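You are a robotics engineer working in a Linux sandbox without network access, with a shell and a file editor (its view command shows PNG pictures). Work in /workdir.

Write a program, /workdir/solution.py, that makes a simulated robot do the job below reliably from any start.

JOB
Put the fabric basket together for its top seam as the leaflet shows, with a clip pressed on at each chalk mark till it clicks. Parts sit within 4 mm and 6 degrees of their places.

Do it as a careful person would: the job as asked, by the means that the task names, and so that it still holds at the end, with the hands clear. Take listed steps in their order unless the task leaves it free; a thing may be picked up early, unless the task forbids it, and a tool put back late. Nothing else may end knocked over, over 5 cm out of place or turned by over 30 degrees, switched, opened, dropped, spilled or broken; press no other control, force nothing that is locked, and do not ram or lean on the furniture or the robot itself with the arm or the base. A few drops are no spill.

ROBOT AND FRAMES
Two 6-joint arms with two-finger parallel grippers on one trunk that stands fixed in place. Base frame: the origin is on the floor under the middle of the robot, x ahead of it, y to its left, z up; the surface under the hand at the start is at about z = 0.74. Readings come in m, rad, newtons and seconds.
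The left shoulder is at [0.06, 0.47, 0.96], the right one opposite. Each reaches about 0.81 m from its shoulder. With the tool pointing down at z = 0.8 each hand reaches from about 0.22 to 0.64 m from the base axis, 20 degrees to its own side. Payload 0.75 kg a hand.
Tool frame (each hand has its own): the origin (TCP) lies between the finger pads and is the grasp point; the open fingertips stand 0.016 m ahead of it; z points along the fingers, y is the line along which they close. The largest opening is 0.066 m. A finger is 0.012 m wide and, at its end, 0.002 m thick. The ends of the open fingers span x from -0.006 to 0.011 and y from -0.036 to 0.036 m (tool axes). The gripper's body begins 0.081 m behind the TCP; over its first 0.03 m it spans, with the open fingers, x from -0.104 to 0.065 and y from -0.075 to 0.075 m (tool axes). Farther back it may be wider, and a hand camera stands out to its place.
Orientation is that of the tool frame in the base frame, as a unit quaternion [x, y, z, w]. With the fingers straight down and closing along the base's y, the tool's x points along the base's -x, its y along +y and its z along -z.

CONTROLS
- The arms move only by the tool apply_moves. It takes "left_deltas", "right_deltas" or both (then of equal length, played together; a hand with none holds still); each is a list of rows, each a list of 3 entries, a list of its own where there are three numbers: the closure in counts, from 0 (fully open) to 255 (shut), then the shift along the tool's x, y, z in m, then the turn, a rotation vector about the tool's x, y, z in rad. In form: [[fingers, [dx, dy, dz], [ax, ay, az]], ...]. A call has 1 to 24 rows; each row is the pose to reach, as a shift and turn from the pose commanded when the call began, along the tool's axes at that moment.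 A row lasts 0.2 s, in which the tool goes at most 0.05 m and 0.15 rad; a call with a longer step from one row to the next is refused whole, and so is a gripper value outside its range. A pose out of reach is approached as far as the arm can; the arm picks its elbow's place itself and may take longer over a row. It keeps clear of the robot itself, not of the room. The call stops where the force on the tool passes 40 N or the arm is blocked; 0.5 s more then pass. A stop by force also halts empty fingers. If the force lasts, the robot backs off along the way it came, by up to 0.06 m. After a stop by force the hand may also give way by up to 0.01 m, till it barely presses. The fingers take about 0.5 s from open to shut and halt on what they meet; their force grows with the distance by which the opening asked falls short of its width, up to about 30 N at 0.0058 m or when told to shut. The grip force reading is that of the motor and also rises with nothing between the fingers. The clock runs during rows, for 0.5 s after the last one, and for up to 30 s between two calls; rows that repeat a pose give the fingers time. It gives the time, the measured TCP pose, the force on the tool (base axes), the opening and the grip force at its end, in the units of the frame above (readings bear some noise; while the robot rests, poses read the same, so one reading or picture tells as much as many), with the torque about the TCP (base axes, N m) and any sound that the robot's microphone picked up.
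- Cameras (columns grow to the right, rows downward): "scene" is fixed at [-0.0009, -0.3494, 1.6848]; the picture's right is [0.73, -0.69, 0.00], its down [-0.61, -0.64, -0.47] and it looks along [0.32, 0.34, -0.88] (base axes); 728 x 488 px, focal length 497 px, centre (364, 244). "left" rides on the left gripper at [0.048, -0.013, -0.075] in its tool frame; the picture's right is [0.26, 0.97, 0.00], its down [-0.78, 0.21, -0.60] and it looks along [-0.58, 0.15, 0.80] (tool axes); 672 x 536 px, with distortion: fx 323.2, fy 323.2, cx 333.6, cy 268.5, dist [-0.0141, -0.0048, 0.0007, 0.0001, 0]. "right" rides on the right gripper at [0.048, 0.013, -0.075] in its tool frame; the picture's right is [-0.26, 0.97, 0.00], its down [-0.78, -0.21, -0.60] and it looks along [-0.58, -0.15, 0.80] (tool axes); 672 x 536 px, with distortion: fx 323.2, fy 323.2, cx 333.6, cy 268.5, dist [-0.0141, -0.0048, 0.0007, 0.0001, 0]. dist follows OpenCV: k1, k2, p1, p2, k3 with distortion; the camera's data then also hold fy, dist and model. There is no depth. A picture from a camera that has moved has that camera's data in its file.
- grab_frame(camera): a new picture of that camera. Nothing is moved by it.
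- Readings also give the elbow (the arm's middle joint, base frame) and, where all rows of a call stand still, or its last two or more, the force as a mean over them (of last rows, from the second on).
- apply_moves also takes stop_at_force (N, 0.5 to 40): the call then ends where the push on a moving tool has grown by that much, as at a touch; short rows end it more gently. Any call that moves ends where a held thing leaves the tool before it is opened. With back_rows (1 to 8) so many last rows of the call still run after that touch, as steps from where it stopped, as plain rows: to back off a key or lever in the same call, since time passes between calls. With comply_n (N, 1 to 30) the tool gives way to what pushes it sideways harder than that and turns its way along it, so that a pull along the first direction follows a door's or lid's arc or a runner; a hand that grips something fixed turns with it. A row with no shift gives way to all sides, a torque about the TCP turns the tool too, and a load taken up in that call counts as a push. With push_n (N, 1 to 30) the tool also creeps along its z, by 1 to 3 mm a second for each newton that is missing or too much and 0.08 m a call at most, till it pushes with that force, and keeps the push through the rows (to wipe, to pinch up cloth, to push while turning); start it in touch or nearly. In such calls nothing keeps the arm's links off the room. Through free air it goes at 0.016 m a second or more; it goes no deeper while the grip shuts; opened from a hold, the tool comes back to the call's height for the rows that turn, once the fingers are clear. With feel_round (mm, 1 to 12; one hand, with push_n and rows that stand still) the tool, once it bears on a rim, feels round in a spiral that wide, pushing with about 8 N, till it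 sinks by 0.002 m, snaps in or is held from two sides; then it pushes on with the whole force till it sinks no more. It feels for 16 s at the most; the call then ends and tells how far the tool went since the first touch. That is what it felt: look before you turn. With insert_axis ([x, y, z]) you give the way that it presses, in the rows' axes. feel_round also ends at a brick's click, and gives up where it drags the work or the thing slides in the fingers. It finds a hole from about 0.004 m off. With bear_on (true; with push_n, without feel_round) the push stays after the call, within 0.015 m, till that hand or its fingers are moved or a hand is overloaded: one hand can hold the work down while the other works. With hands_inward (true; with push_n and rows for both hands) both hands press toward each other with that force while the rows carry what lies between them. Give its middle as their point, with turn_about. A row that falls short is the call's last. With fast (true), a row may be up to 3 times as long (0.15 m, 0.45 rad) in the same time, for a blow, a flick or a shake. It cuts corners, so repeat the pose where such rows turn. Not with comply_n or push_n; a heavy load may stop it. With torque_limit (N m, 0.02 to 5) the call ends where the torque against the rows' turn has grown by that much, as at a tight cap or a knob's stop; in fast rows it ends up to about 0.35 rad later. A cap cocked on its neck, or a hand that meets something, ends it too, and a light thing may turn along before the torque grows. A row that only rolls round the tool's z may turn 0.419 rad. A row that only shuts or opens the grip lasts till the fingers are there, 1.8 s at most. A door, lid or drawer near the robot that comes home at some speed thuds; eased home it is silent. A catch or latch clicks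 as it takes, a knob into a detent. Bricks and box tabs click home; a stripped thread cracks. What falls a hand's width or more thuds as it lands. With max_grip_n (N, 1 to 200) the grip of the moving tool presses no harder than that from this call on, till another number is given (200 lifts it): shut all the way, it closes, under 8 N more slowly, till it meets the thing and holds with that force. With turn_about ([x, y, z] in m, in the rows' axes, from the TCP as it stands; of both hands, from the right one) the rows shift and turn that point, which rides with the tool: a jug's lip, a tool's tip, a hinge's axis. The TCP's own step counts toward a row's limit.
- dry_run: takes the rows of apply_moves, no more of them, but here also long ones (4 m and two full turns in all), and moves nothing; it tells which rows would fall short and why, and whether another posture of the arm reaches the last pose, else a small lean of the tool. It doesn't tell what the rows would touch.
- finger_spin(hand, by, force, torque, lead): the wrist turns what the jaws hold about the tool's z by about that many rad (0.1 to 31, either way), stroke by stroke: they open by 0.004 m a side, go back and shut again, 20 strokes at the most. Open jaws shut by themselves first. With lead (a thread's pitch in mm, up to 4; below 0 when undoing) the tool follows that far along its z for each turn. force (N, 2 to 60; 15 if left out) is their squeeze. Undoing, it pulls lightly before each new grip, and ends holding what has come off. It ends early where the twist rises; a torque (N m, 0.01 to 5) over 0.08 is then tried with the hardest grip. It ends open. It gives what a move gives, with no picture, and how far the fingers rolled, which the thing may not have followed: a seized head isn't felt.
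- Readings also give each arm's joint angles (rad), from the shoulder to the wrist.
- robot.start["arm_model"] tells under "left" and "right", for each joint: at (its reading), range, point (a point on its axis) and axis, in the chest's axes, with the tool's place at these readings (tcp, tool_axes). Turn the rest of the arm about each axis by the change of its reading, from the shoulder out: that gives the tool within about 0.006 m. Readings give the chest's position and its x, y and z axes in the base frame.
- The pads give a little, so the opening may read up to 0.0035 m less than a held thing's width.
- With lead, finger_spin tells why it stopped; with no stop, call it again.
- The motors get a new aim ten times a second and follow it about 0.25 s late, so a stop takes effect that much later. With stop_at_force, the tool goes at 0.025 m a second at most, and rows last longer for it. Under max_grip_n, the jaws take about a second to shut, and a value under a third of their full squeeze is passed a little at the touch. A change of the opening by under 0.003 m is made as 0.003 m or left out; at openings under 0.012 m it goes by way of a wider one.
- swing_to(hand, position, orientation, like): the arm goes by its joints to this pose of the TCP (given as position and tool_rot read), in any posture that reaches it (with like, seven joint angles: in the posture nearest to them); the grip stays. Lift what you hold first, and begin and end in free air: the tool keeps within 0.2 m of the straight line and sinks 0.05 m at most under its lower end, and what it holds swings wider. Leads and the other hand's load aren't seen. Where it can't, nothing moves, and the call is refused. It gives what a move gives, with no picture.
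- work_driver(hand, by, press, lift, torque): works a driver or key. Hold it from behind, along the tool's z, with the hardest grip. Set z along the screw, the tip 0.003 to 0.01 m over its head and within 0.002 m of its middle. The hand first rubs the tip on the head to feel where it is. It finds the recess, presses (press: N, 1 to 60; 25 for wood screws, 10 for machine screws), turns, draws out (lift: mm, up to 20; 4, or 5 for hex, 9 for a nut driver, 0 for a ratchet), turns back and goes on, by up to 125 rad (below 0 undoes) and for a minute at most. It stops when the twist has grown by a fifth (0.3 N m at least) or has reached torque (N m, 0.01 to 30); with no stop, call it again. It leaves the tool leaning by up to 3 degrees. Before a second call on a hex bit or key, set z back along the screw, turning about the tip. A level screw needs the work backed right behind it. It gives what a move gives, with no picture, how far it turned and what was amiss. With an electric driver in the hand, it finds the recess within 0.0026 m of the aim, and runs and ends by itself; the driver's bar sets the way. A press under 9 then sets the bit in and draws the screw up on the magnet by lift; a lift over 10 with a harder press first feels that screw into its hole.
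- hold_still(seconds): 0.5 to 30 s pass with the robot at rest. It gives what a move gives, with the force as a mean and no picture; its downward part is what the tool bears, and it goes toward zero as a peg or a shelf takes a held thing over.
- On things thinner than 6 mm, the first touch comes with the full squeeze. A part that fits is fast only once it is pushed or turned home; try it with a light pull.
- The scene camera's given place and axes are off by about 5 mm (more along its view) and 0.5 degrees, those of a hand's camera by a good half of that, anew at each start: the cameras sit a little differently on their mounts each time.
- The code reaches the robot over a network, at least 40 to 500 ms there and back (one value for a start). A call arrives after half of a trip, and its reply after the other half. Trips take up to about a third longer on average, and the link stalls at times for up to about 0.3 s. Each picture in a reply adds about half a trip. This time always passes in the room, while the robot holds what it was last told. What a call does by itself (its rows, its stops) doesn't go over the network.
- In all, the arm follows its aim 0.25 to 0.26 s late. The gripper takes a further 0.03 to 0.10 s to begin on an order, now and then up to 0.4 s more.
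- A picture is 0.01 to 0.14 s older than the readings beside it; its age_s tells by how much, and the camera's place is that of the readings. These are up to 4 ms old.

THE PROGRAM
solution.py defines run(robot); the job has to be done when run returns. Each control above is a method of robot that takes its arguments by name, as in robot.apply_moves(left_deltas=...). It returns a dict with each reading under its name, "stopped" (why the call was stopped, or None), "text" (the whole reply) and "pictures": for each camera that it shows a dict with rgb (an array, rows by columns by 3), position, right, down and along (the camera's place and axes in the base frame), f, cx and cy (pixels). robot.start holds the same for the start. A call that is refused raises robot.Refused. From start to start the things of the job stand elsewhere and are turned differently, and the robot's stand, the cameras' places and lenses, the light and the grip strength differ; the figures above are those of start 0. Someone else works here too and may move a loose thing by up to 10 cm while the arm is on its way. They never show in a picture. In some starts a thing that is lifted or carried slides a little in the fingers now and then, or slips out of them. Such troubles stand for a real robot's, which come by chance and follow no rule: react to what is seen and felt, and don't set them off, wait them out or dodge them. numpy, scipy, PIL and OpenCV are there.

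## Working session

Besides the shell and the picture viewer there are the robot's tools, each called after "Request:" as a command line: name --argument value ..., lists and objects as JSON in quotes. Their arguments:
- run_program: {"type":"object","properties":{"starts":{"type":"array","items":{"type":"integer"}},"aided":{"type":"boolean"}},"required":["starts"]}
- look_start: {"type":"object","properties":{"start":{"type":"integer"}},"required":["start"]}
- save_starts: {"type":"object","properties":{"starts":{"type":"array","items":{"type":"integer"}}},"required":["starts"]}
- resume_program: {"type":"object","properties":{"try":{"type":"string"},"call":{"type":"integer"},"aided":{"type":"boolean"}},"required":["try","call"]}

Start 0 reads:
time_s: 0.0
left_position: [0.2846, 0.047, 1.0414]
left_tool_rot: [0.002, 1.0, 0.009, -0.004]
left_wrist_force: [0.1, 0.2, -0.7]
left_ft_torque: [-0.03, -0.01, -0.05]
left_finger_gap: 0.066
left_gripper_force: 0.0
left_joint angles: [1.082, 0.454, 0.0, 0.99, 0.0, 1.716, 1.079]
left_elbow: [0.1469, 0.306, 1.2032]
right_position: [0.3681, -0.2715, 1.0442]
right_tool_rot: [-0.002, 1.0, -0.004, -0.006]
right_wrist_force: [0.2, 0.8, 0.7]
right_ft_torque: [0.02, 0.03, -0.02]
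right_finger_gap: 0.066
right_gripper_force: 0.2
right_joint angles: [0.572, 0.035, 0.0, 1.581, 0.0, 1.541, 0.569]
right_elbow: [0.119, -0.4319, 1.2579]
chest position: [-0.0001, -0.0002, 0.9601]
chest axes: [[1.0, 0.0, 0.0], [0.0, 1.0, 0.0], [0.0, 0.0, 1.0]]
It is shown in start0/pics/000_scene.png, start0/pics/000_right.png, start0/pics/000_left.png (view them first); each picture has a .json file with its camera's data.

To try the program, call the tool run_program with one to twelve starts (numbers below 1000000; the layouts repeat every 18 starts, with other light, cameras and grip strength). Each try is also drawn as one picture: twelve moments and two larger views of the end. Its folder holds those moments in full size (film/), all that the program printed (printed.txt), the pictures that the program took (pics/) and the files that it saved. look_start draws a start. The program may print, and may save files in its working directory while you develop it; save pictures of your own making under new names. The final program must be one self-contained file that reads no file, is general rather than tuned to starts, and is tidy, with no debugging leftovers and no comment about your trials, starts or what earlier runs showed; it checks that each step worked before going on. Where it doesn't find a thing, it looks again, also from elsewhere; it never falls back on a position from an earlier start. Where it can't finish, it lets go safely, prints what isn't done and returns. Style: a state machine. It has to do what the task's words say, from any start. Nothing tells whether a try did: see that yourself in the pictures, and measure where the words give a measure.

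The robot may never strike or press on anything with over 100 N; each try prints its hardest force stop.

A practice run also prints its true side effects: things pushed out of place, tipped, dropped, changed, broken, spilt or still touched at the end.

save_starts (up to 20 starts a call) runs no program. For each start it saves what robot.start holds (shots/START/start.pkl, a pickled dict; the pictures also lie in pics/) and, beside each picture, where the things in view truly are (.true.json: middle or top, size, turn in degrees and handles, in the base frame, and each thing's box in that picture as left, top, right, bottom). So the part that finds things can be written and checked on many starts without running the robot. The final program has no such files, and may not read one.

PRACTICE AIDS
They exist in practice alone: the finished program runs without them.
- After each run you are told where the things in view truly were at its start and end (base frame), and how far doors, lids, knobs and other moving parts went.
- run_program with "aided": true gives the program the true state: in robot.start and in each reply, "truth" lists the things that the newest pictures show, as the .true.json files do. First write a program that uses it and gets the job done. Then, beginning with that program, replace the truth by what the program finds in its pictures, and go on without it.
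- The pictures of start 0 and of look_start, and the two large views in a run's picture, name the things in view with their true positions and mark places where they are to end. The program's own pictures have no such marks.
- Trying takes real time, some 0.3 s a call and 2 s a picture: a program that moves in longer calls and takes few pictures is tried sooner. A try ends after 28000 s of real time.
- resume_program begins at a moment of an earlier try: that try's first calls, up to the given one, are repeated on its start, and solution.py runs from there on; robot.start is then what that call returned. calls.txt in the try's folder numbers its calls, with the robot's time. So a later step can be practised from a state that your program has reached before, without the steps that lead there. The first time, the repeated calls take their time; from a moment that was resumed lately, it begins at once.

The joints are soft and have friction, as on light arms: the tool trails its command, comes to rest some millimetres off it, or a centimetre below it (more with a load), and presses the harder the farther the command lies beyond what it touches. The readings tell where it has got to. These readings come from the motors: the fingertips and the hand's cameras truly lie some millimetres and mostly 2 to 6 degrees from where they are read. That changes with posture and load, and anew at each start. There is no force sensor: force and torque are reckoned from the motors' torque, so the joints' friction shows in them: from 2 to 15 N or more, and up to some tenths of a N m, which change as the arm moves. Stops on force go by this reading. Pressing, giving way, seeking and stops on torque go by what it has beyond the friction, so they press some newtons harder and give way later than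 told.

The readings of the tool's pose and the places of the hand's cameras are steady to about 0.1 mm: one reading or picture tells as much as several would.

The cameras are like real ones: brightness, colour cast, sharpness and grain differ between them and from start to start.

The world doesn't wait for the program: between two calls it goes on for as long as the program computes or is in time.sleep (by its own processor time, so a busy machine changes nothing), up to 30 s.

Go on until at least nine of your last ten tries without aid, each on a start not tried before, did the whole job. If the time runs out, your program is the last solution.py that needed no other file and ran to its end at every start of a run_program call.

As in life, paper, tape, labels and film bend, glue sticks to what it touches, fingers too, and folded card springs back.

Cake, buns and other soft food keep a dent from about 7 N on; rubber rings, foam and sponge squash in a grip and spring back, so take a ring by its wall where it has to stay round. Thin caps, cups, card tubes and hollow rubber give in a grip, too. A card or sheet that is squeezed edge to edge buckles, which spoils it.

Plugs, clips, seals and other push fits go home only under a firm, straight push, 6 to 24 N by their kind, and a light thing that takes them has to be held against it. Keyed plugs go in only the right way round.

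```bash
cd /workdir; ls -laR . | head -50; cat start0/pics/*.json
```

```text
.:
total 16
drwxr-xr-x  4 agent agent 4096 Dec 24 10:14 .
drwxr-xr-x 22 root  root  4096 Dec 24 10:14 ..
drwxr-xr-x  2 agent agent 4096 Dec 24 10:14 pics
drwxr-xr-x  3 agent agent 4096 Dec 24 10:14 start0

./pics:
total 8
drwxr-xr-x 2 agent agent 4096 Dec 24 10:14 .
drwxr-xr-x 4 agent agent 4096 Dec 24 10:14 ..

./start0:
total 12
drwxr-xr-x 3 agent agent 4096 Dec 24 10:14 .
drwxr-xr-x 4 agent agent 4096 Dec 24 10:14 ..
drwxr-xr-x 2 agent agent 4096 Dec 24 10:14 pics

./start0/pics:
total 1380
drwxr-xr-x 2 agent agent   4096 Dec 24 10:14 .
drwxr-xr-x 3 agent agent   4096 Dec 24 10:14 ..
-rw-r--r-- 1 agent agent    274 Jan  1  1970 000_left.json
-rw-r--r-- 1 agent agent 480933 Jan  1  1970 000_left.png
-rw-r--r-- 1 agent agent    279 Jan  1  1970 000_right.json
-rw-r--r-- 1 agent agent 402786 Jan  1  1970 000_right.png
-rw-r--r-- 1 agent agent    199 Jan  1  1970 000_scene.json
-rw-r--r-- 1 agent agent 503442 Jan  1  1970 000_scene.png
{"position": [0.2364, 0.033, 1.1158], "right": [-0.2521, 0.9676, 0.0172], "down": [0.781, 0.1929, 0.594], "along": [0.5715, 0.1633, -0.8042], "f": 323.2, "cx": 333.6, "cy": 268.5, "fy": 323.2, "dist": [-0.0141, -0.0048, 0.0007, 0.0001, 0], "model": "radial", "age_s": 0.034}{"position": [0.3213, -0.2587, 1.1199], "right": [0.2536, 0.9672, -0.0128], "down": [0.7833, -0.1976, 0.5894], "along": [0.5676, -0.1595, -0.8077], "f": 323.2, "cx": 333.6, "cy": 268.5, "fy": 323.2, "dist": [-0.0141, -0.0048, 0.0007, 0.0001, 0], "model": "radial", "age_s": 0.03}{"position": [-0.0009, -0.3494, 1.6848], "right": [0.7282, -0.6854, 0.0], "down": [-0.6059, -0.6437, -0.4676], "along": [0.3205, 0.3405, -0.884], "f": 497.0, "cx": 364.0, "cy": 244.0, "age_s": 0.039}
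```

View /workdir/start0/pics/000_scene.png

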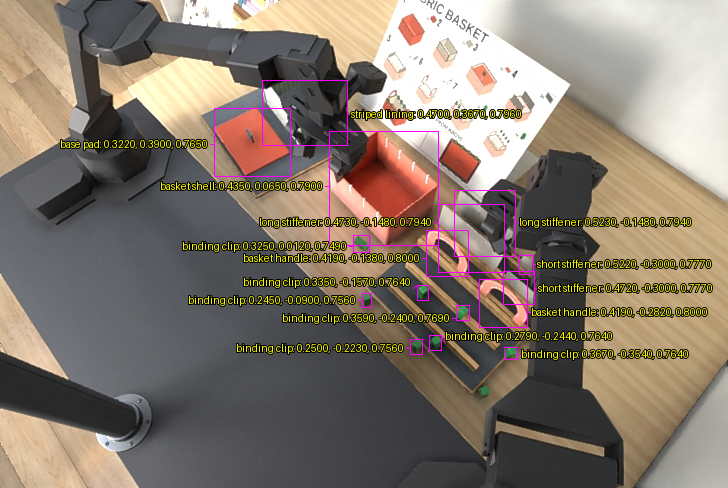

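View /workdir/start0/pics/000_right.png

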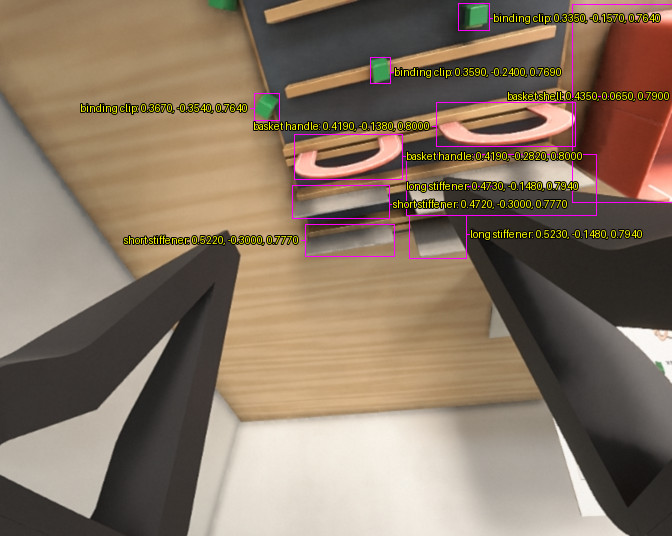

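View /workdir/start0/pics/000_left.png

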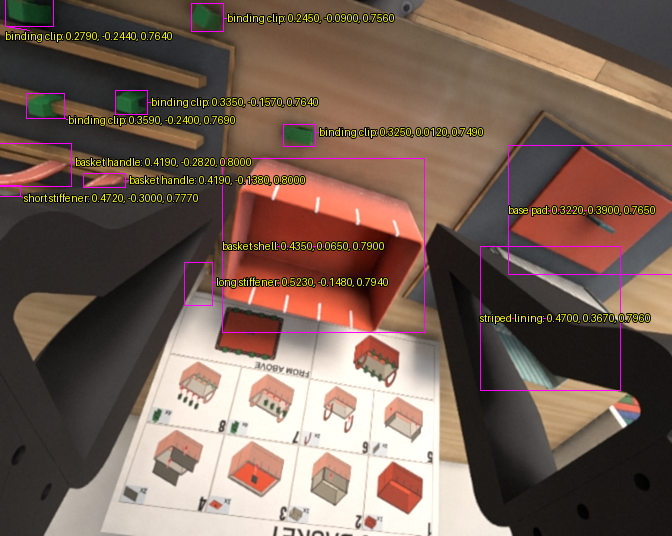

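Request:
save_starts --starts '[0,1,2,3,4,5,6,7,8,9,10,11,12,13,14,15,16,17]'

```text
shots/0: start.pkl, pics/000_scene.true.json, pics/000_right.true.json, pics/000_left.true.json
shots/1: start.pkl, pics/000_scene.true.json, pics/000_right.true.json, pics/000_left.true.json
shots/2: start.pkl, pics/000_scene.true.json, pics/000_right.true.json, pics/000_left.true.json
shots/3: start.pkl, pics/000_scene.true.json, pics/000_right.true.json, pics/000_left.true.json
shots/4: start.pkl, pics/000_scene.true.json, pics/000_right.true.json, pics/000_left.true.json
shots/5: start.pkl, pics/000_scene.true.json, pics/000_right.true.json, pics/000_left.true.json
shots/6: start.pkl, pics/000_scene.true.json, pics/000_right.true.json, pics/000_left.true.json
shots/7: start.pkl, pics/000_scene.true.json, pics/000_right.true.json, pics/000_left.true.json
shots/8: start.pkl, pics/000_scene.true.json, pics/000_right.true.json, pics/000_left.true.json
shots/9: start.pkl, pics/000_scene.true.json, pics/000_right.true.json, pics/000_left.true.json
shots/10: start.pkl, pics/000_scene.true.json, pics/000_right.true.json, pics/000_left.true.json
shots/11: start.pkl, pics/000_scene.true.json, pics/000_right.true.json, pics/000_left.true.json
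shots/12: start.pkl, pics/000_scene.true.json, pics/000_right.true.json, pics/000_left.true.json
shots/13: start.pkl, pics/000_scene.true.json, pics/000_right.true.json, pics/000_left.true.json
shots/14: start.pkl, pics/000_scene.true.json, pics/000_right.true.json, pics/000_left.true.json
shots/15: start.pkl, pics/000_scene.true.json, pics/000_right.true.json, pics/000_left.true.json
shots/16: start.pkl, pics/000_scene.true.json, pics/000_right.true.json, pics/000_left.true.json
shots/17: start.pkl, pics/000_scene.true.json, pics/000_right.true.json, pics/000_left.true.json
```

```bash
cd /workdir; nproc; free -g; python3 -c "import cv2, scipy, numpy, sys; print(cv2.__version__, scipy.__version__, numpy.__version__, sys.version)"; pip list 2>/dev/null | head -50
```

```text
2
               total        used        free      shared  buff/cache   available
Mem:               3           0           3           0           0           3
Swap:              0           0           0
4.12.0 1.16.1 2.3.5 3.13.15 (main, Aug  5 2026, 12:25:43) [GCC 15.3.0]
```

```bash
cd /workdir; ls shots/0 shots/0/pics; python3 -c "
import json
for c in ['scene']:
    d=json.load(open(f'shots/0/pics/000_{c}.true.json'))
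    print(json.dumps(d)[:6000])
import pickle
s=pickle.load(open('shots/0/start.pkl','rb'))
for k,v in s.items():
    if k=='pictures':
        for c,p in v.items(): print(c,{a:(b if a!='rgb' else b.shape) for a,b in p.items()})
    else: print(k,v)
"
```

```text
shots/0:
pics
start.pkl

shots/0/pics:
000_left.json
000_left.png
000_left.true.json
000_right.json
000_right.png
000_right.true.json
000_scene.json
000_scene.png
000_scene.true.json
{"time_s": 0.0, "things": [{"name": "basket shell", "centre": [0.435, 0.065, 0.79], "size": [0.19, 0.14, 0.1], "yaw": -92.0, "tilt": 0, "foot_top_z": [0.74, 0.84], "box": [329, 131, 438, 245]}, {"name": "striped lining", "centre": [0.47, 0.367, 0.796], "size": [0.183, 0.133, 0.096], "yaw": -99.0, "tilt": 0, "foot_top_z": [0.748, 0.844], "box": [262, 80, 347, 145]}, {"name": "base pad", "centre": [0.322, 0.39, 0.765], "size": [0.167, 0.117, 0.034], "yaw": -99.0, "tilt": 0, "foot_top_z": [0.748, 0.782], "box": [214, 108, 290, 176]}, {"name": "long stiffener", "centre": [0.523, -0.148, 0.794], "size": [0.154, 0.002, 0.092], "yaw": -90.0, "tilt": 1, "foot_top_z": [0.748, 0.84], "box": [454, 190, 515, 256]}, {"name": "short stiffener", "centre": [0.522, -0.3, 0.777], "size": [0.104, 0.002, 0.058], "yaw": -90.0, "tilt": 0, "foot_top_z": [0.748, 0.806], "box": [519, 255, 533, 274]}, {"name": "basket handle", "centre": [0.419, -0.138, 0.8], "size": [0.104, 0.002, 0.104], "yaw": -90.0, "tilt": 0, "foot_top_z": [0.748, 0.852], "box": [426, 230, 468, 276]}, {"name": "long stiffener", "centre": [0.473, -0.148, 0.794], "size": [0.154, 0.002, 0.092], "yaw": -90.0, "tilt": 1, "foot_top_z": [0.748, 0.84], "box": [438, 204, 504, 272]}, {"name": "short stiffener", "centre": [0.472, -0.3, 0.777], "size": [0.104, 0.002, 0.058], "yaw": -90.0, "tilt": 0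, "foot_top_z": [0.748, 0.806], "box": [503, 271, 534, 304]}, {"name": "basket handle", "centre": [0.419, -0.282, 0.8], "size": [0.104, 0.002, 0.104], "yaw": -90.0, "tilt": 0, "foot_top_z": [0.748, 0.852], "box": [479, 279, 527, 327]}, {"name": "binding clip", "centre": [0.325, 0.012, 0.749], "size": [0.014, 0.016, 0.033], "yaw": -173.0, "tilt": 99, "foot_top_z": [0.738, 0.759], "box": [353, 235, 369, 252]}, {"name": "binding clip", "centre": [0.335, -0.157, 0.764], "size": [0.014, 0.016, 0.033], "yaw": 87.0, "tilt": 0, "foot_top_z": [0.748, 0.781], "box": [417, 285, 428, 300]}, {"name": "binding clip", "centre": [0.359, -0.24, 0.769], "size": [0.014, 0.016, 0.033], "yaw": -90.0, "tilt": 0, "foot_top_z": [0.753, 0.786], "box": [456, 305, 469, 320]}, {"name": "binding clip", "centre": [0.367, -0.354, 0.764], "size": [0.014, 0.016, 0.033], "yaw": 47.0, "tilt": 0, "foot_top_z": [0.748, 0.781], "box": [504, 347, 517, 359]}, {"name": "binding clip", "centre": [0.245, -0.09, 0.756], "size": [0.014, 0.016, 0.033], "yaw": -21.0, "tilt": 0, "foot_top_z": [0.74, 0.773], "box": [362, 293, 371, 307]}, {"name": "binding clip", "centre": [0.25, -0.223, 0.756], "size": [0.014, 0.016, 0.033], "yaw": 94.0, "tilt": 0, "foot_top_z": [0.74, 0.773], "box": [410, 339, 422, 354]}, {"name": "binding clip", "centre": [0.279, -0.244, 0.764], "size": [0.014, 0.016, 0.033], "yaw": -5.0, "tilt": 0, "foot_top_z": [0.748, 0.781], "box": [429, 335, 441, 350]}]}
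stopped None
text time_s: 0.0
left_position: [0.2846, 0.047, 1.0414]
left_tool_rot: [0.002, 1.0, 0.009, -0.004]
left_wrist_force: [0.1, 0.2, -0.7]
left_ft_torque: [-0.03, -0.01, -0.05]
left_finger_gap: 0.066
left_gripper_force: 0.0
left_joint angles: [1.082, 0.454, 0.0, 0.99, 0.0, 1.716, 1.079]
left_elbow: [0.1469, 0.306, 1.2032]
right_position: [0.3681, -0.2715, 1.0442]
right_tool_rot: [-0.002, 1.0, -0.004, -0.006]
right_wrist_force: [0.2, 0.8, 0.7]
right_ft_torque: [0.02, 0.03, -0.02]
right_finger_gap: 0.066
right_gripper_force: 0.2
right_joint angles: [0.572, 0.035, 0.0, 1.581, 0.0, 1.541, 0.569]
right_elbow: [0.119, -0.4319, 1.2579]
chest position: [-0.0001, -0.0002, 0.9601]
chest axes: [[1.0, 0.0, 0.0], [0.0, 1.0, 0.0], [0.0, 0.0, 1.0]]
time_s 0.0
left_position [0.2846, 0.047, 1.0414]
left_tool_rot [0.002, 1.0, 0.009, -0.004]
left_wrist_force [0.1, 0.2, -0.7]
left_ft_torque [-0.03, -0.01, -0.05]
left_finger_gap 0.066
left_gripper_force 0.0
left_joint angles [1.082, 0.454, 0.0, 0.99, 0.0, 1.716, 1.079]
left_elbow [0.1469, 0.306, 1.2032]
right_position [0.3681, -0.2715, 1.0442]
right_tool_rot [-0.002, 1.0, -0.004, -0.006]
right_wrist_force [0.2, 0.8, 0.7]
right_ft_torque [0.02, 0.03, -0.02]
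right_finger_gap 0.066
right_gripper_force 0.2
right_joint angles [0.572, 0.035, 0.0, 1.581, 0.0, 1.541, 0.569]
right_elbow [0.119, -0.4319, 1.2579]
chest position [-0.0001, -0.0002, 0.9601]
chest axes [[1.0, 0.0, 0.0], [0.0, 1.0, 0.0], [0.0, 0.0, 1.0]]
scene {'position': array([-9.0000e-04, -3.4940e-01,  1.6848e+00]), 'right': array([ 0.7282, -0.6854,  0.    ]), 'down': array([-0.6059, -0.6437, -0.4676]), 'along': array([ 0.3205,  0.3405, -0.884 ]), 'f': 497.0, 'cx': 364.0, 'cy': 244.0, 'age_s': 0.039, 'rgb': (488, 728, 3)}
right {'position': array([ 0.3213, -0.2587,  1.1199]), 'right': array([ 0.2536,  0.9672, -0.0128]), 'down': array([ 0.7833, -0.1976,  0.5894]), 'along': array([ 0.5676, -0.1595, -0.8077]), 'f': 323.2, 'cx': 333.6, 'cy': 268.5, 'fy': 323.2, 'dist': array([-0.0141, -0.0048,  0.0007,  0.0001,  0.    ]), 'model': 'radial', 'age_s': 0.03, 'rgb': (536, 672, 3)}
left {'position': array([0.2364, 0.033 , 1.1158]), 'right': array([-0.2521,  0.9676,  0.0172]), 'down': array([0.781 , 0.1929, 0.594 ]), 'along': array([ 0.5715,  0.1633, -0.8042]), 'f': 323.2, 'cx': 333.6, 'cy': 268.5, 'fy': 323.2, 'dist': array([-0.0141, -0.0048,  0.0007,  0.0001,  0.    ]), 'model': 'radial', 'age_s': 0.034, 'rgb': (536, 672, 3)}
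arm_model {'left': {'at': [1.08263, 0.45448, 0.00017, 0.99047, 0.00017, 1.71566, 1.07861], 'range': [[-3.05433, 3.05433], [-1.81514, 1.22173], [0.0, 0.0], [0.03491, 3.10669], [-3.05433, 3.05433], [-1.8326, 2.19911], [-3.05433, 3.05433]], 'point': [[0.06, 0.47, -0.0481], [0.06, 0.47, 0.0], [0.06, 0.47, 0.0], [0.1468, 0.3064, 0.2434], [0.2399, 0.1312, 0.2685], [0.2864, 0.0436, 0.2811], [0.2855, 0.0453, 0.1764]], 'axis': [[0.0, 0.0, -1.0], [0.8832, 0.4689, 0.0], [0.0, 0.0, 0.0], [0.8832, 0.4689, 0.0], [-0.4652, 0.8762, -0.1256], [0.8832, 0.4689, -0.0001], [0.009, -0.0167, 0.9998]], 'slides': [False, False, False, False, False, False, False], 'tcp': [0.2847, 0.0469, 0.0814], 'tool_axes': [[-1.0, 0.0033, 0.0083], [0.0035, 0.9999, 0.0166], [-0.0082, 0.0167, -0.9998]]}, 'right': {'at': [0.57282, 0.03578, 0.0, 1.58109, -0.00035, 1.54078, 0.56898], 'range': [[-3.05433, 3.05433], [-1.81514, 1.22173], [0.0, 0.0], [0.03491, 3.10669], [-3.05433, 3.05433], [-1.8326, 2.19911], [-3.05433, 3.05433]], 'point': [[0.06, -0.47, -0.048], [0.06, -0.47, 0.0], [0.06, -0.47, 0.0], [0.119, -0.4319, 0.2977], [0.2869, -0.3236, 0.2885], [0.3709, -0.2695, 0.2838], [0.3695, -0.2704, 0.1791]], 'axis': [[0.0, 0.0, 1.0], [-0.542, 0.8404, 0.0], [0.0, 0.0, 0.0], [-0.542, 0.8404, 0.0], [0.8395, 0.5414, -0.0461], [-0.542, 0.8404, -0.0003], [-0.0133, -0.0089, -0.9999]], 'slides': [False, False, False, False, False, False, False], 'tcp': [0.3683, -0.2713, 0.0841], 'tool_axes': [[-0.9999, -0.003, 0.0125], [-0.0031, 1.0, -0.0089], [-0.0125, -0.0089, -0.9999]]}}
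```

View /workdir/shots/0/pics/000_scene.png

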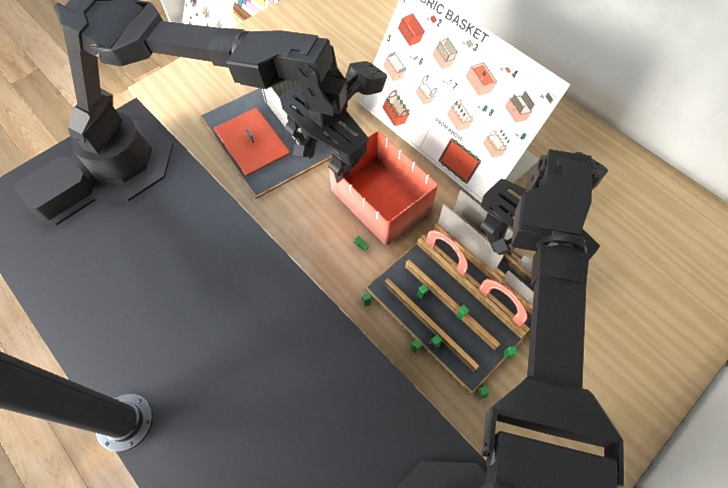

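```bash
cd /workdir; mkdir -p v; python3 -c "
import cv2, numpy as np
for k in range(3):
    ims=[cv2.imread(f'shots/{i}/pics/000_scene.png') for i in range(k*6,k*6+6)]
    m=np.vstack([np.hstack(ims[j*2:j*2+2]) for j in range(3)])
    cv2.imwrite(f'v/m{k}.png',m)
import json
for i in range(18):
    T={}
    for c in ['scene','left','right']:
        d=json.load(open(f'shots/{i}/pics/000_{c}.true.json'))
        for t in d['things']:
            T[(t['name'],tuple(t['centre']))]=t
    print('---',i)
    for k,t in sorted(T.items()):
        print('  ',t['name'],t['centre'],t['size'],t['yaw'],t['tilt'],t['foot_top_z'])
" | head -150
```

```text
--- 0
   base pad [0.322, 0.39, 0.765] [0.167, 0.117, 0.034] -99.0 0 [0.748, 0.782]
   basket handle [0.419, -0.282, 0.8] [0.104, 0.002, 0.104] -90.0 0 [0.748, 0.852]
   basket handle [0.419, -0.138, 0.8] [0.104, 0.002, 0.104] -90.0 0 [0.748, 0.852]
   basket shell [0.435, 0.065, 0.79] [0.19, 0.14, 0.1] -92.0 0 [0.74, 0.84]
   binding clip [0.245, -0.09, 0.756] [0.014, 0.016, 0.033] -21.0 0 [0.74, 0.773]
   binding clip [0.25, -0.223, 0.756] [0.014, 0.016, 0.033] 94.0 0 [0.74, 0.773]
   binding clip [0.279, -0.244, 0.764] [0.014, 0.016, 0.033] -5.0 0 [0.748, 0.781]
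   binding clip [0.325, 0.012, 0.749] [0.014, 0.016, 0.033] -173.0 99 [0.738, 0.759]
   binding clip [0.335, -0.157, 0.764] [0.014, 0.016, 0.033] 87.0 0 [0.748, 0.781]
   binding clip [0.359, -0.24, 0.769] [0.014, 0.016, 0.033] -90.0 0 [0.753, 0.786]
   binding clip [0.367, -0.354, 0.764] [0.014, 0.016, 0.033] 47.0 0 [0.748, 0.781]
   long stiffener [0.473, -0.148, 0.794] [0.154, 0.002, 0.092] -90.0 1 [0.748, 0.84]
   long stiffener [0.523, -0.148, 0.794] [0.154, 0.002, 0.092] -90.0 1 [0.748, 0.84]
   short stiffener [0.472, -0.3, 0.777] [0.104, 0.002, 0.058] -90.0 0 [0.748, 0.806]
   short stiffener [0.522, -0.3, 0.777] [0.104, 0.002, 0.058] -90.0 0 [0.748, 0.806]
   striped lining [0.47, 0.367, 0.796] [0.183, 0.133, 0.096] -99.0 0 [0.748, 0.844]
--- 1
   base pad [0.334, 0.374, 0.765] [0.167, 0.117, 0.034] -89.0 0 [0.748, 0.782]
   basket handle [0.419, -0.282, 0.8] [0.104, 0.002, 0.104] -90.0 0 [0.748, 0.852]
   basket handle [0.419, -0.138, 0.8] [0.104, 0.002, 0.104] -90.0 0 [0.748, 0.852]
   basket shell [0.415, 0.081, 0.79] [0.19, 0.14, 0.1] -77.0 0 [0.74, 0.84]
   binding clip [0.299, -0.24, 0.769] [0.014, 0.016, 0.033] -90.0 0 [0.753, 0.786]
   binding clip [0.317, -0.21, 0.764] [0.014, 0.016, 0.033] -76.0 0 [0.748, 0.781]
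   binding clip [0.338, -0.126, 0.764] [0.014, 0.016, 0.033] -26.0 0 [0.748, 0.781]
   binding clip [0.359, -0.24, 0.769] [0.014, 0.016, 0.033] -90.0 0 [0.753, 0.786]
   binding clip [0.359, -0.18, 0.769] [0.014, 0.016, 0.033] -90.0 0 [0.753, 0.786]
   binding clip [0.386, -0.314, 0.764] [0.014, 0.016, 0.033] 15.0 0 [0.748, 0.781]
   binding clip [0.391, -0.085, 0.764] [0.014, 0.016, 0.033] 34.0 0 [0.748, 0.781]
   long stiffener [0.473, -0.148, 0.794] [0.154, 0.002, 0.092] -90.0 1 [0.748, 0.84]
   long stiffener [0.523, -0.148, 0.794] [0.154, 0.002, 0.092] -90.0 1 [0.748, 0.84]
   short stiffener [0.472, -0.3, 0.777] [0.104, 0.002, 0.058] -90.0 0 [0.748, 0.806]
   short stiffener [0.522, -0.3, 0.777] [0.104, 0.002, 0.058] -90.0 0 [0.748, 0.806]
   striped lining [0.517, 0.458, 0.796] [0.183, 0.133, 0.096] 120.0 0 [0.748, 0.844]
--- 2
   base pad [0.379, 0.324, 0.765] [0.167, 0.117, 0.034] -88.0 0 [0.748, 0.782]
   basket handle [0.469, -0.332, 0.8] [0.104, 0.002, 0.104] -90.0 0 [0.748, 0.852]
   basket handle [0.469, -0.188, 0.8] [0.104, 0.002, 0.104] -90.0 0 [0.748, 0.852]
   basket shell [0.48, 0.038, 0.79] [0.19, 0.14, 0.1] -73.0 0 [0.74, 0.84]
   binding clip [0.292, -0.294, 0.749] [0.014, 0.016, 0.033] -92.0 99 [0.738, 0.759]
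   binding clip [0.319, -0.228, 0.764] [0.014, 0.016, 0.033] -168.0 0 [0.748, 0.781]
   binding clip [0.322, -0.127, 0.764] [0.014, 0.016, 0.033] 158.0 0 [0.748, 0.781]
   binding clip [0.375, -0.361, 0.764] [0.014, 0.016, 0.033] 151.0 0 [0.748, 0.781]
   binding clip [0.38, -0.143, 0.764] [0.014, 0.016, 0.033] -95.0 0 [0.748, 0.781]
   binding clip [0.409, -0.29, 0.769] [0.014, 0.016, 0.033] -90.0 0 [0.753, 0.786]
   binding clip [0.409, -0.23, 0.769] [0.014, 0.016, 0.033] -90.0 0 [0.753, 0.786]
   long stiffener [0.523, -0.198, 0.794] [0.154, 0.002, 0.092] -90.0 1 [0.748, 0.84]
   long stiffener [0.573, -0.198, 0.794] [0.154, 0.002, 0.092] -90.0 1 [0.748, 0.84]
   short stiffener [0.522, -0.35, 0.777] [0.104, 0.002, 0.058] -90.0 0 [0.748, 0.806]
   short stiffener [0.572, -0.35, 0.777] [0.104, 0.002, 0.058] -90.0 0 [0.748, 0.806]
   striped lining [0.566, 0.418, 0.796] [0.183, 0.133, 0.096] 138.0 0 [0.748, 0.844]
--- 3
   base pad [0.301, 0.312, 0.765] [0.167, 0.117, 0.034] -103.0 0 [0.748, 0.782]
   basket handle [0.419, -0.282, 0.8] [0.104, 0.002, 0.104] -90.0 0 [0.748, 0.852]
   basket handle [0.419, -0.138, 0.8] [0.104, 0.002, 0.104] -90.0 0 [0.748, 0.852]
   basket shell [0.44, 0.083, 0.79] [0.19, 0.14, 0.1] -84.0 0 [0.74, 0.84]
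   binding clip [0.279, -0.213, 0.764] [0.014, 0.016, 0.033] -127.0 0 [0.748, 0.781]
   binding clip [0.296, -0.015, 0.747] [0.014, 0.016, 0.033] 164.0 90 [0.74, 0.754]
   binding clip [0.325, -0.196, 0.764] [0.014, 0.016, 0.033] 14.0 0 [0.748, 0.781]
   binding clip [0.359, -0.24, 0.769] [0.014, 0.016, 0.033] -90.0 0 [0.753, 0.786]
   binding clip [0.376, -0.163, 0.764] [0.014, 0.016, 0.033] 92.0 0 [0.748, 0.781]
   binding clip [0.393, -0.305, 0.764] [0.014, 0.016, 0.033] -20.0 0 [0.748, 0.781]
   binding clip [0.433, -0.039, 0.747] [0.014, 0.016, 0.033] -86.0 90 [0.74, 0.754]
   long stiffener [0.473, -0.148, 0.794] [0.154, 0.002, 0.092] -90.0 1 [0.748, 0.84]
   long stiffener [0.523, -0.148, 0.794] [0.154, 0.002, 0.092] -90.0 1 [0.748, 0.84]
   short stiffener [0.472, -0.3, 0.777] [0.104, 0.002, 0.058] -90.0 0 [0.748, 0.806]
   short stiffener [0.522, -0.3, 0.777] [0.104, 0.002, 0.058] -90.0 0 [0.748, 0.806]
   striped lining [0.49, 0.365, 0.796] [0.183, 0.133, 0.096] -94.0 0 [0.748, 0.844]
--- 4
   base pad [0.422, 0.372, 0.765] [0.167, 0.117, 0.034] -93.0 0 [0.748, 0.782]
   basket handle [0.519, -0.282, 0.8] [0.104, 0.002, 0.104] -90.0 0 [0.748, 0.852]
   basket handle [0.519, -0.138, 0.8] [0.104, 0.002, 0.104] -90.0 0 [0.748, 0.852]
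   basket shell [0.496, 0.075, 0.79] [0.19, 0.14, 0.1] -76.0 0 [0.74, 0.84]
   binding clip [0.333, -0.074, 0.756] [0.014, 0.016, 0.033] -166.0 0 [0.74, 0.773]
   binding clip [0.376, -0.198, 0.764] [0.014, 0.016, 0.033] -93.0 0 [0.748, 0.781]
   binding clip [0.419, -0.15, 0.764] [0.014, 0.016, 0.033] 92.0 0 [0.748, 0.781]
   binding clip [0.439, -0.27, 0.764] [0.014, 0.016, 0.033] -6.0 0 [0.748, 0.781]
   binding clip [0.459, -0.24, 0.769] [0.014, 0.016, 0.033] -90.0 0 [0.753, 0.786]
   binding clip [0.459, -0.18, 0.769] [0.014, 0.016, 0.033] -90.0 0 [0.753, 0.786]
   binding clip [0.46, -0.078, 0.764] [0.014, 0.016, 0.033] -126.0 0 [0.748, 0.781]
   long stiffener [0.573, -0.148, 0.794] [0.154, 0.002, 0.092] -90.0 1 [0.748, 0.84]
   long stiffener [0.623, -0.148, 0.794] [0.154, 0.002, 0.092] -90.0 1 [0.748, 0.84]
   short stiffener [0.572, -0.3, 0.777] [0.104, 0.002, 0.058] -90.0 0 [0.748, 0.806]
   short stiffener [0.622, -0.3, 0.777] [0.104, 0.002, 0.058] -90.0 0 [0.748, 0.806]
   striped lining [0.571, 0.364, 0.796] [0.183, 0.133, 0.096] -93.0 0 [0.748, 0.844]
--- 5
   base pad [0.415, 0.352, 0.765] [0.167, 0.117, 0.034] -89.0 0 [0.748, 0.782]
   basket handle [0.519, -0.282, 0.8] [0.104, 0.002, 0.104] -90.0 0 [0.748, 0.852]
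   basket handle [0.519, -0.138, 0.8] [0.104, 0.002, 0.104] -90.0 0 [0.748, 0.852]
   basket shell [0.488, 0.072, 0.79] [0.19, 0.14, 0.1] -96.0 0 [0.74, 0.84]
   binding clip [0.339, -0.182, 0.756] [0.014, 0.016, 0.033] 92.0 0 [0.74, 0.773]
   binding clip [0.344, -0.044, 0.756] [0.014, 0.016, 0.033] -108.0 0 [0.74, 0.773]
   binding clip [0.38, -0.206, 0.764] [0.014, 0.016, 0.033] -1.0 0 [0.748, 0.781]
   binding clip [0.4, -0.346, 0.764] [0.014, 0.016, 0.033] 162.0 0 [0.748, 0.781]
   binding clip [0.415, -0.158, 0.764] [0.014, 0.016, 0.033] 161.0 0 [0.748, 0.781]
   binding clip [0.419, -0.041, 0.749] [0.014, 0.016, 0.033] -8.0 99 [0.738, 0.759]
   binding clip [0.459, -0.24, 0.769] [0.014, 0.016, 0.033] -90.0 0 [0.753, 0.786]
   long stiffener [0.573, -0.148, 0.794] [0.154, 0.002, 0.092] -90.0 1 [0.748, 0.84]
   long stiffener [0.623, -0.148, 0.794] [0.154, 0.002, 0.092] -90.0 1 [0.748, 0.84]
   short stiffener [0.572, -0.3, 0.777] [0.104, 0.002, 0.058] -90.0 0 [0.748, 0.806]
   short stiffener [0.622, -0.3, 0.777] [0.104, 0.002, 0.058] -90.0 0 [0.748, 0.806]
   striped lining [0.579, 0.353, 0.796] [0.183, 0.133, 0.096] -70.0 0 [0.748, 0.844]
--- 6
   base pad [0.415, 0.32, 0.765] [0.167, 0.117, 0.034] -88.0 0 [0.748, 0.782]
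   basket handle [0.519, -0.282, 0.8] [0.104, 0.002, 0.104] -90.0 0 [0.748, 0.852]
   basket handle [0.519, -0.138, 0.8] [0.104, 0.002, 0.104] -90.0 0 [0.748, 0.852]
   basket shell [0.507, 0.08, 0.79] [0.19, 0.14, 0.1] -90.0 0 [0.74, 0.84]
   binding clip [0.343, -0.172, 0.749] [0.014, 0.016, 0.033] -60.0 99 [0.738, 0.759]
   binding clip [0.366, -0.219, 0.764] [0.014, 0.016, 0.033] 135.0 0 [0.748, 0.781]
   binding clip [0.43, -0.019, 0.748] [0.014, 0.016, 0.033] 3.0 96 [0.739, 0.758]
   binding clip [0.436, -0.31, 0.764] [0.014, 0.016, 0.033] 20.0 0 [0.748, 0.781]
   binding clip [0.459, -0.24, 0.769] [0.014, 0.016, 0.033] -90.0 0 [0.753, 0.786]
   binding clip [0.48, -0.132, 0.764] [0.014, 0.016, 0.033] -98.0 0 [0.748, 0.781]
   binding clip [0.51, -0.043, 0.756] [0.014, 0.016, 0.033] -77.0 0 [0.74, 0.773]
   long stiffener [0.573, -0.148, 0.794] [0.154, 0.002, 0.092] -90.0 1 [0.748, 0.84]
   long stiffener [0.623, -0.148, 0.794] [0.154, 0.002, 0.092] -90.0 1 [0.748, 0.84]
   short stiffener [0.572, -0.3, 0.777] [0.104, 0.002, 0.058] -90.0 0 [0.748, 0.806]
   short stiffener [0.622, -0.3, 0.777] [0.104, 0.002, 0.058] -90.0 0 [0.748, 0.806]
   striped lining [0.583, 0.353, 0.796] [0.183, 0.133, 0.096] -88.0 0 [0.748, 0.844]
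--- 7
   base pad [0.326, 0.375, 0.765] [0.167, 0.117, 0.034] -97.0 0 [0.748, 0.782]
   basket handle [0.419, -0.282, 0.8] [0.104, 0.002, 0.104] -90.0 0 [0.748, 0.852]
   basket handle [0.419, -0.138, 0.8] [0.104, 0.002, 0.104] -90.0 0 [0.748, 0.852]
   basket shell [0.428, 0.07, 0.79] [0.19, 0.14, 0.1] -85.0 0 [0.74, 0.84]
   binding clip [0.277, -0.205, 0.764] [0.014, 0.016, 0.033] 118.0 0 [0.748, 0.781]
   binding clip [0.299, -0.24, 0.769] [0.014, 0.016, 0.033] -90.0 0 [0.753, 0.786]
   binding clip [0.299, -0.12, 0.769] [0.014, 0.016, 0.033] -90.0 0 [0.753, 0.786]
   binding clip [0.327, -0.346, 0.764] [0.014, 0.016, 0.033] -47.0 0 [0.748, 0.781]
   binding clip [0.338, -0.159, 0.764] [0.014, 0.016, 0.033] -159.0 0 [0.748, 0.781]
   binding clip [0.359, -0.24, 0.769] [0.014, 0.016, 0.033] -90.0 0 [0.753, 0.786]
   binding clip [0.359, -0.12, 0.769] [0.014, 0.016, 0.033] -90.0 0 [0.753, 0.786]
   long stiffener [0.473, -0.148, 0.794] [0.154, 0.002, 0.092] -90.0 1 [0.748, 0.84]
   long stiffener [0.523, -0.148, 0.794] [0.154, 0.002, 0.092] -90.0 1 [0.748, 0.84]
   short stiffener [0.472, -0.3, 0.777] [0.104, 0.002, 0.058] -90.0 0 [0.748, 0.806]
   short stiffener [0.522, -0.3, 0.777] [0.104, 0.002, 0.058] -90.0 0 [0.748, 0.806]
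   striped lining [0.475, 0.358, 0.796] [0.183, 0.133, 0.096] -97.0 0 [0.748, 0.844]
--- 8
   base pad [0.331, 0.37, 0.765] [0.167, 0.117, 0.034] -90.0 0 [0.748, 0.782]
   basket handle [0.419, -0.282, 0.8] [0.104, 0.002, 0.104] -90.0 0 [0.748, 0.852]
   basket handle [0.419, -0.138, 0.8] [0.104, 0.002, 0.104] -90.0 0 [0.748, 0.852]
   basket shell [0.435, 0.094, 0.79] [0.19, 0.14, 0.1] -72.0 0 [0.74, 0.84]
   binding clip [0.248, -0.077, 0.756] [0.014, 0.016, 0.033] -175.0 0 [0.74, 0.773]
   binding clip [0.282, -0.3, 0.764] [0.014, 0.016, 0.033] -69.0 0 [0.748, 0.781]
   binding clip [0.282, -0.139, 0.764] [0.014, 0.016, 0.033] -35.0 0 [0.748, 0.781]
   binding clip [0.343, -0.174, 0.764] [0.014, 0.016, 0.033] 75.0 0 [0.748, 0.781]
   binding clip [0.359, -0.24, 0.769] [0.014, 0.016, 0.033] -90.0 0 [0.753, 0.786]
   binding clip [0.379, -0.068, 0.764] [0.014, 0.016, 0.033] 139.0 0 [0.748, 0.781]
   binding clip [0.393, -0.342, 0.764] [0.014, 0.016, 0.033] 18.0 0 [0.748, 0.781]
   long stiffener [0.471, -0.148, 0.794] [0.154, 0.002, 0.092] -90.0 1 [0.748, 0.84]
   long stiffener [0.521, -0.148, 0.794] [0.154, 0.002, 0.092] -90.0 1 [0.748, 0.84]Exception ignored on flushing sys.stdout:
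BrokenPipeError: [Errno 32] Broken pipe
```

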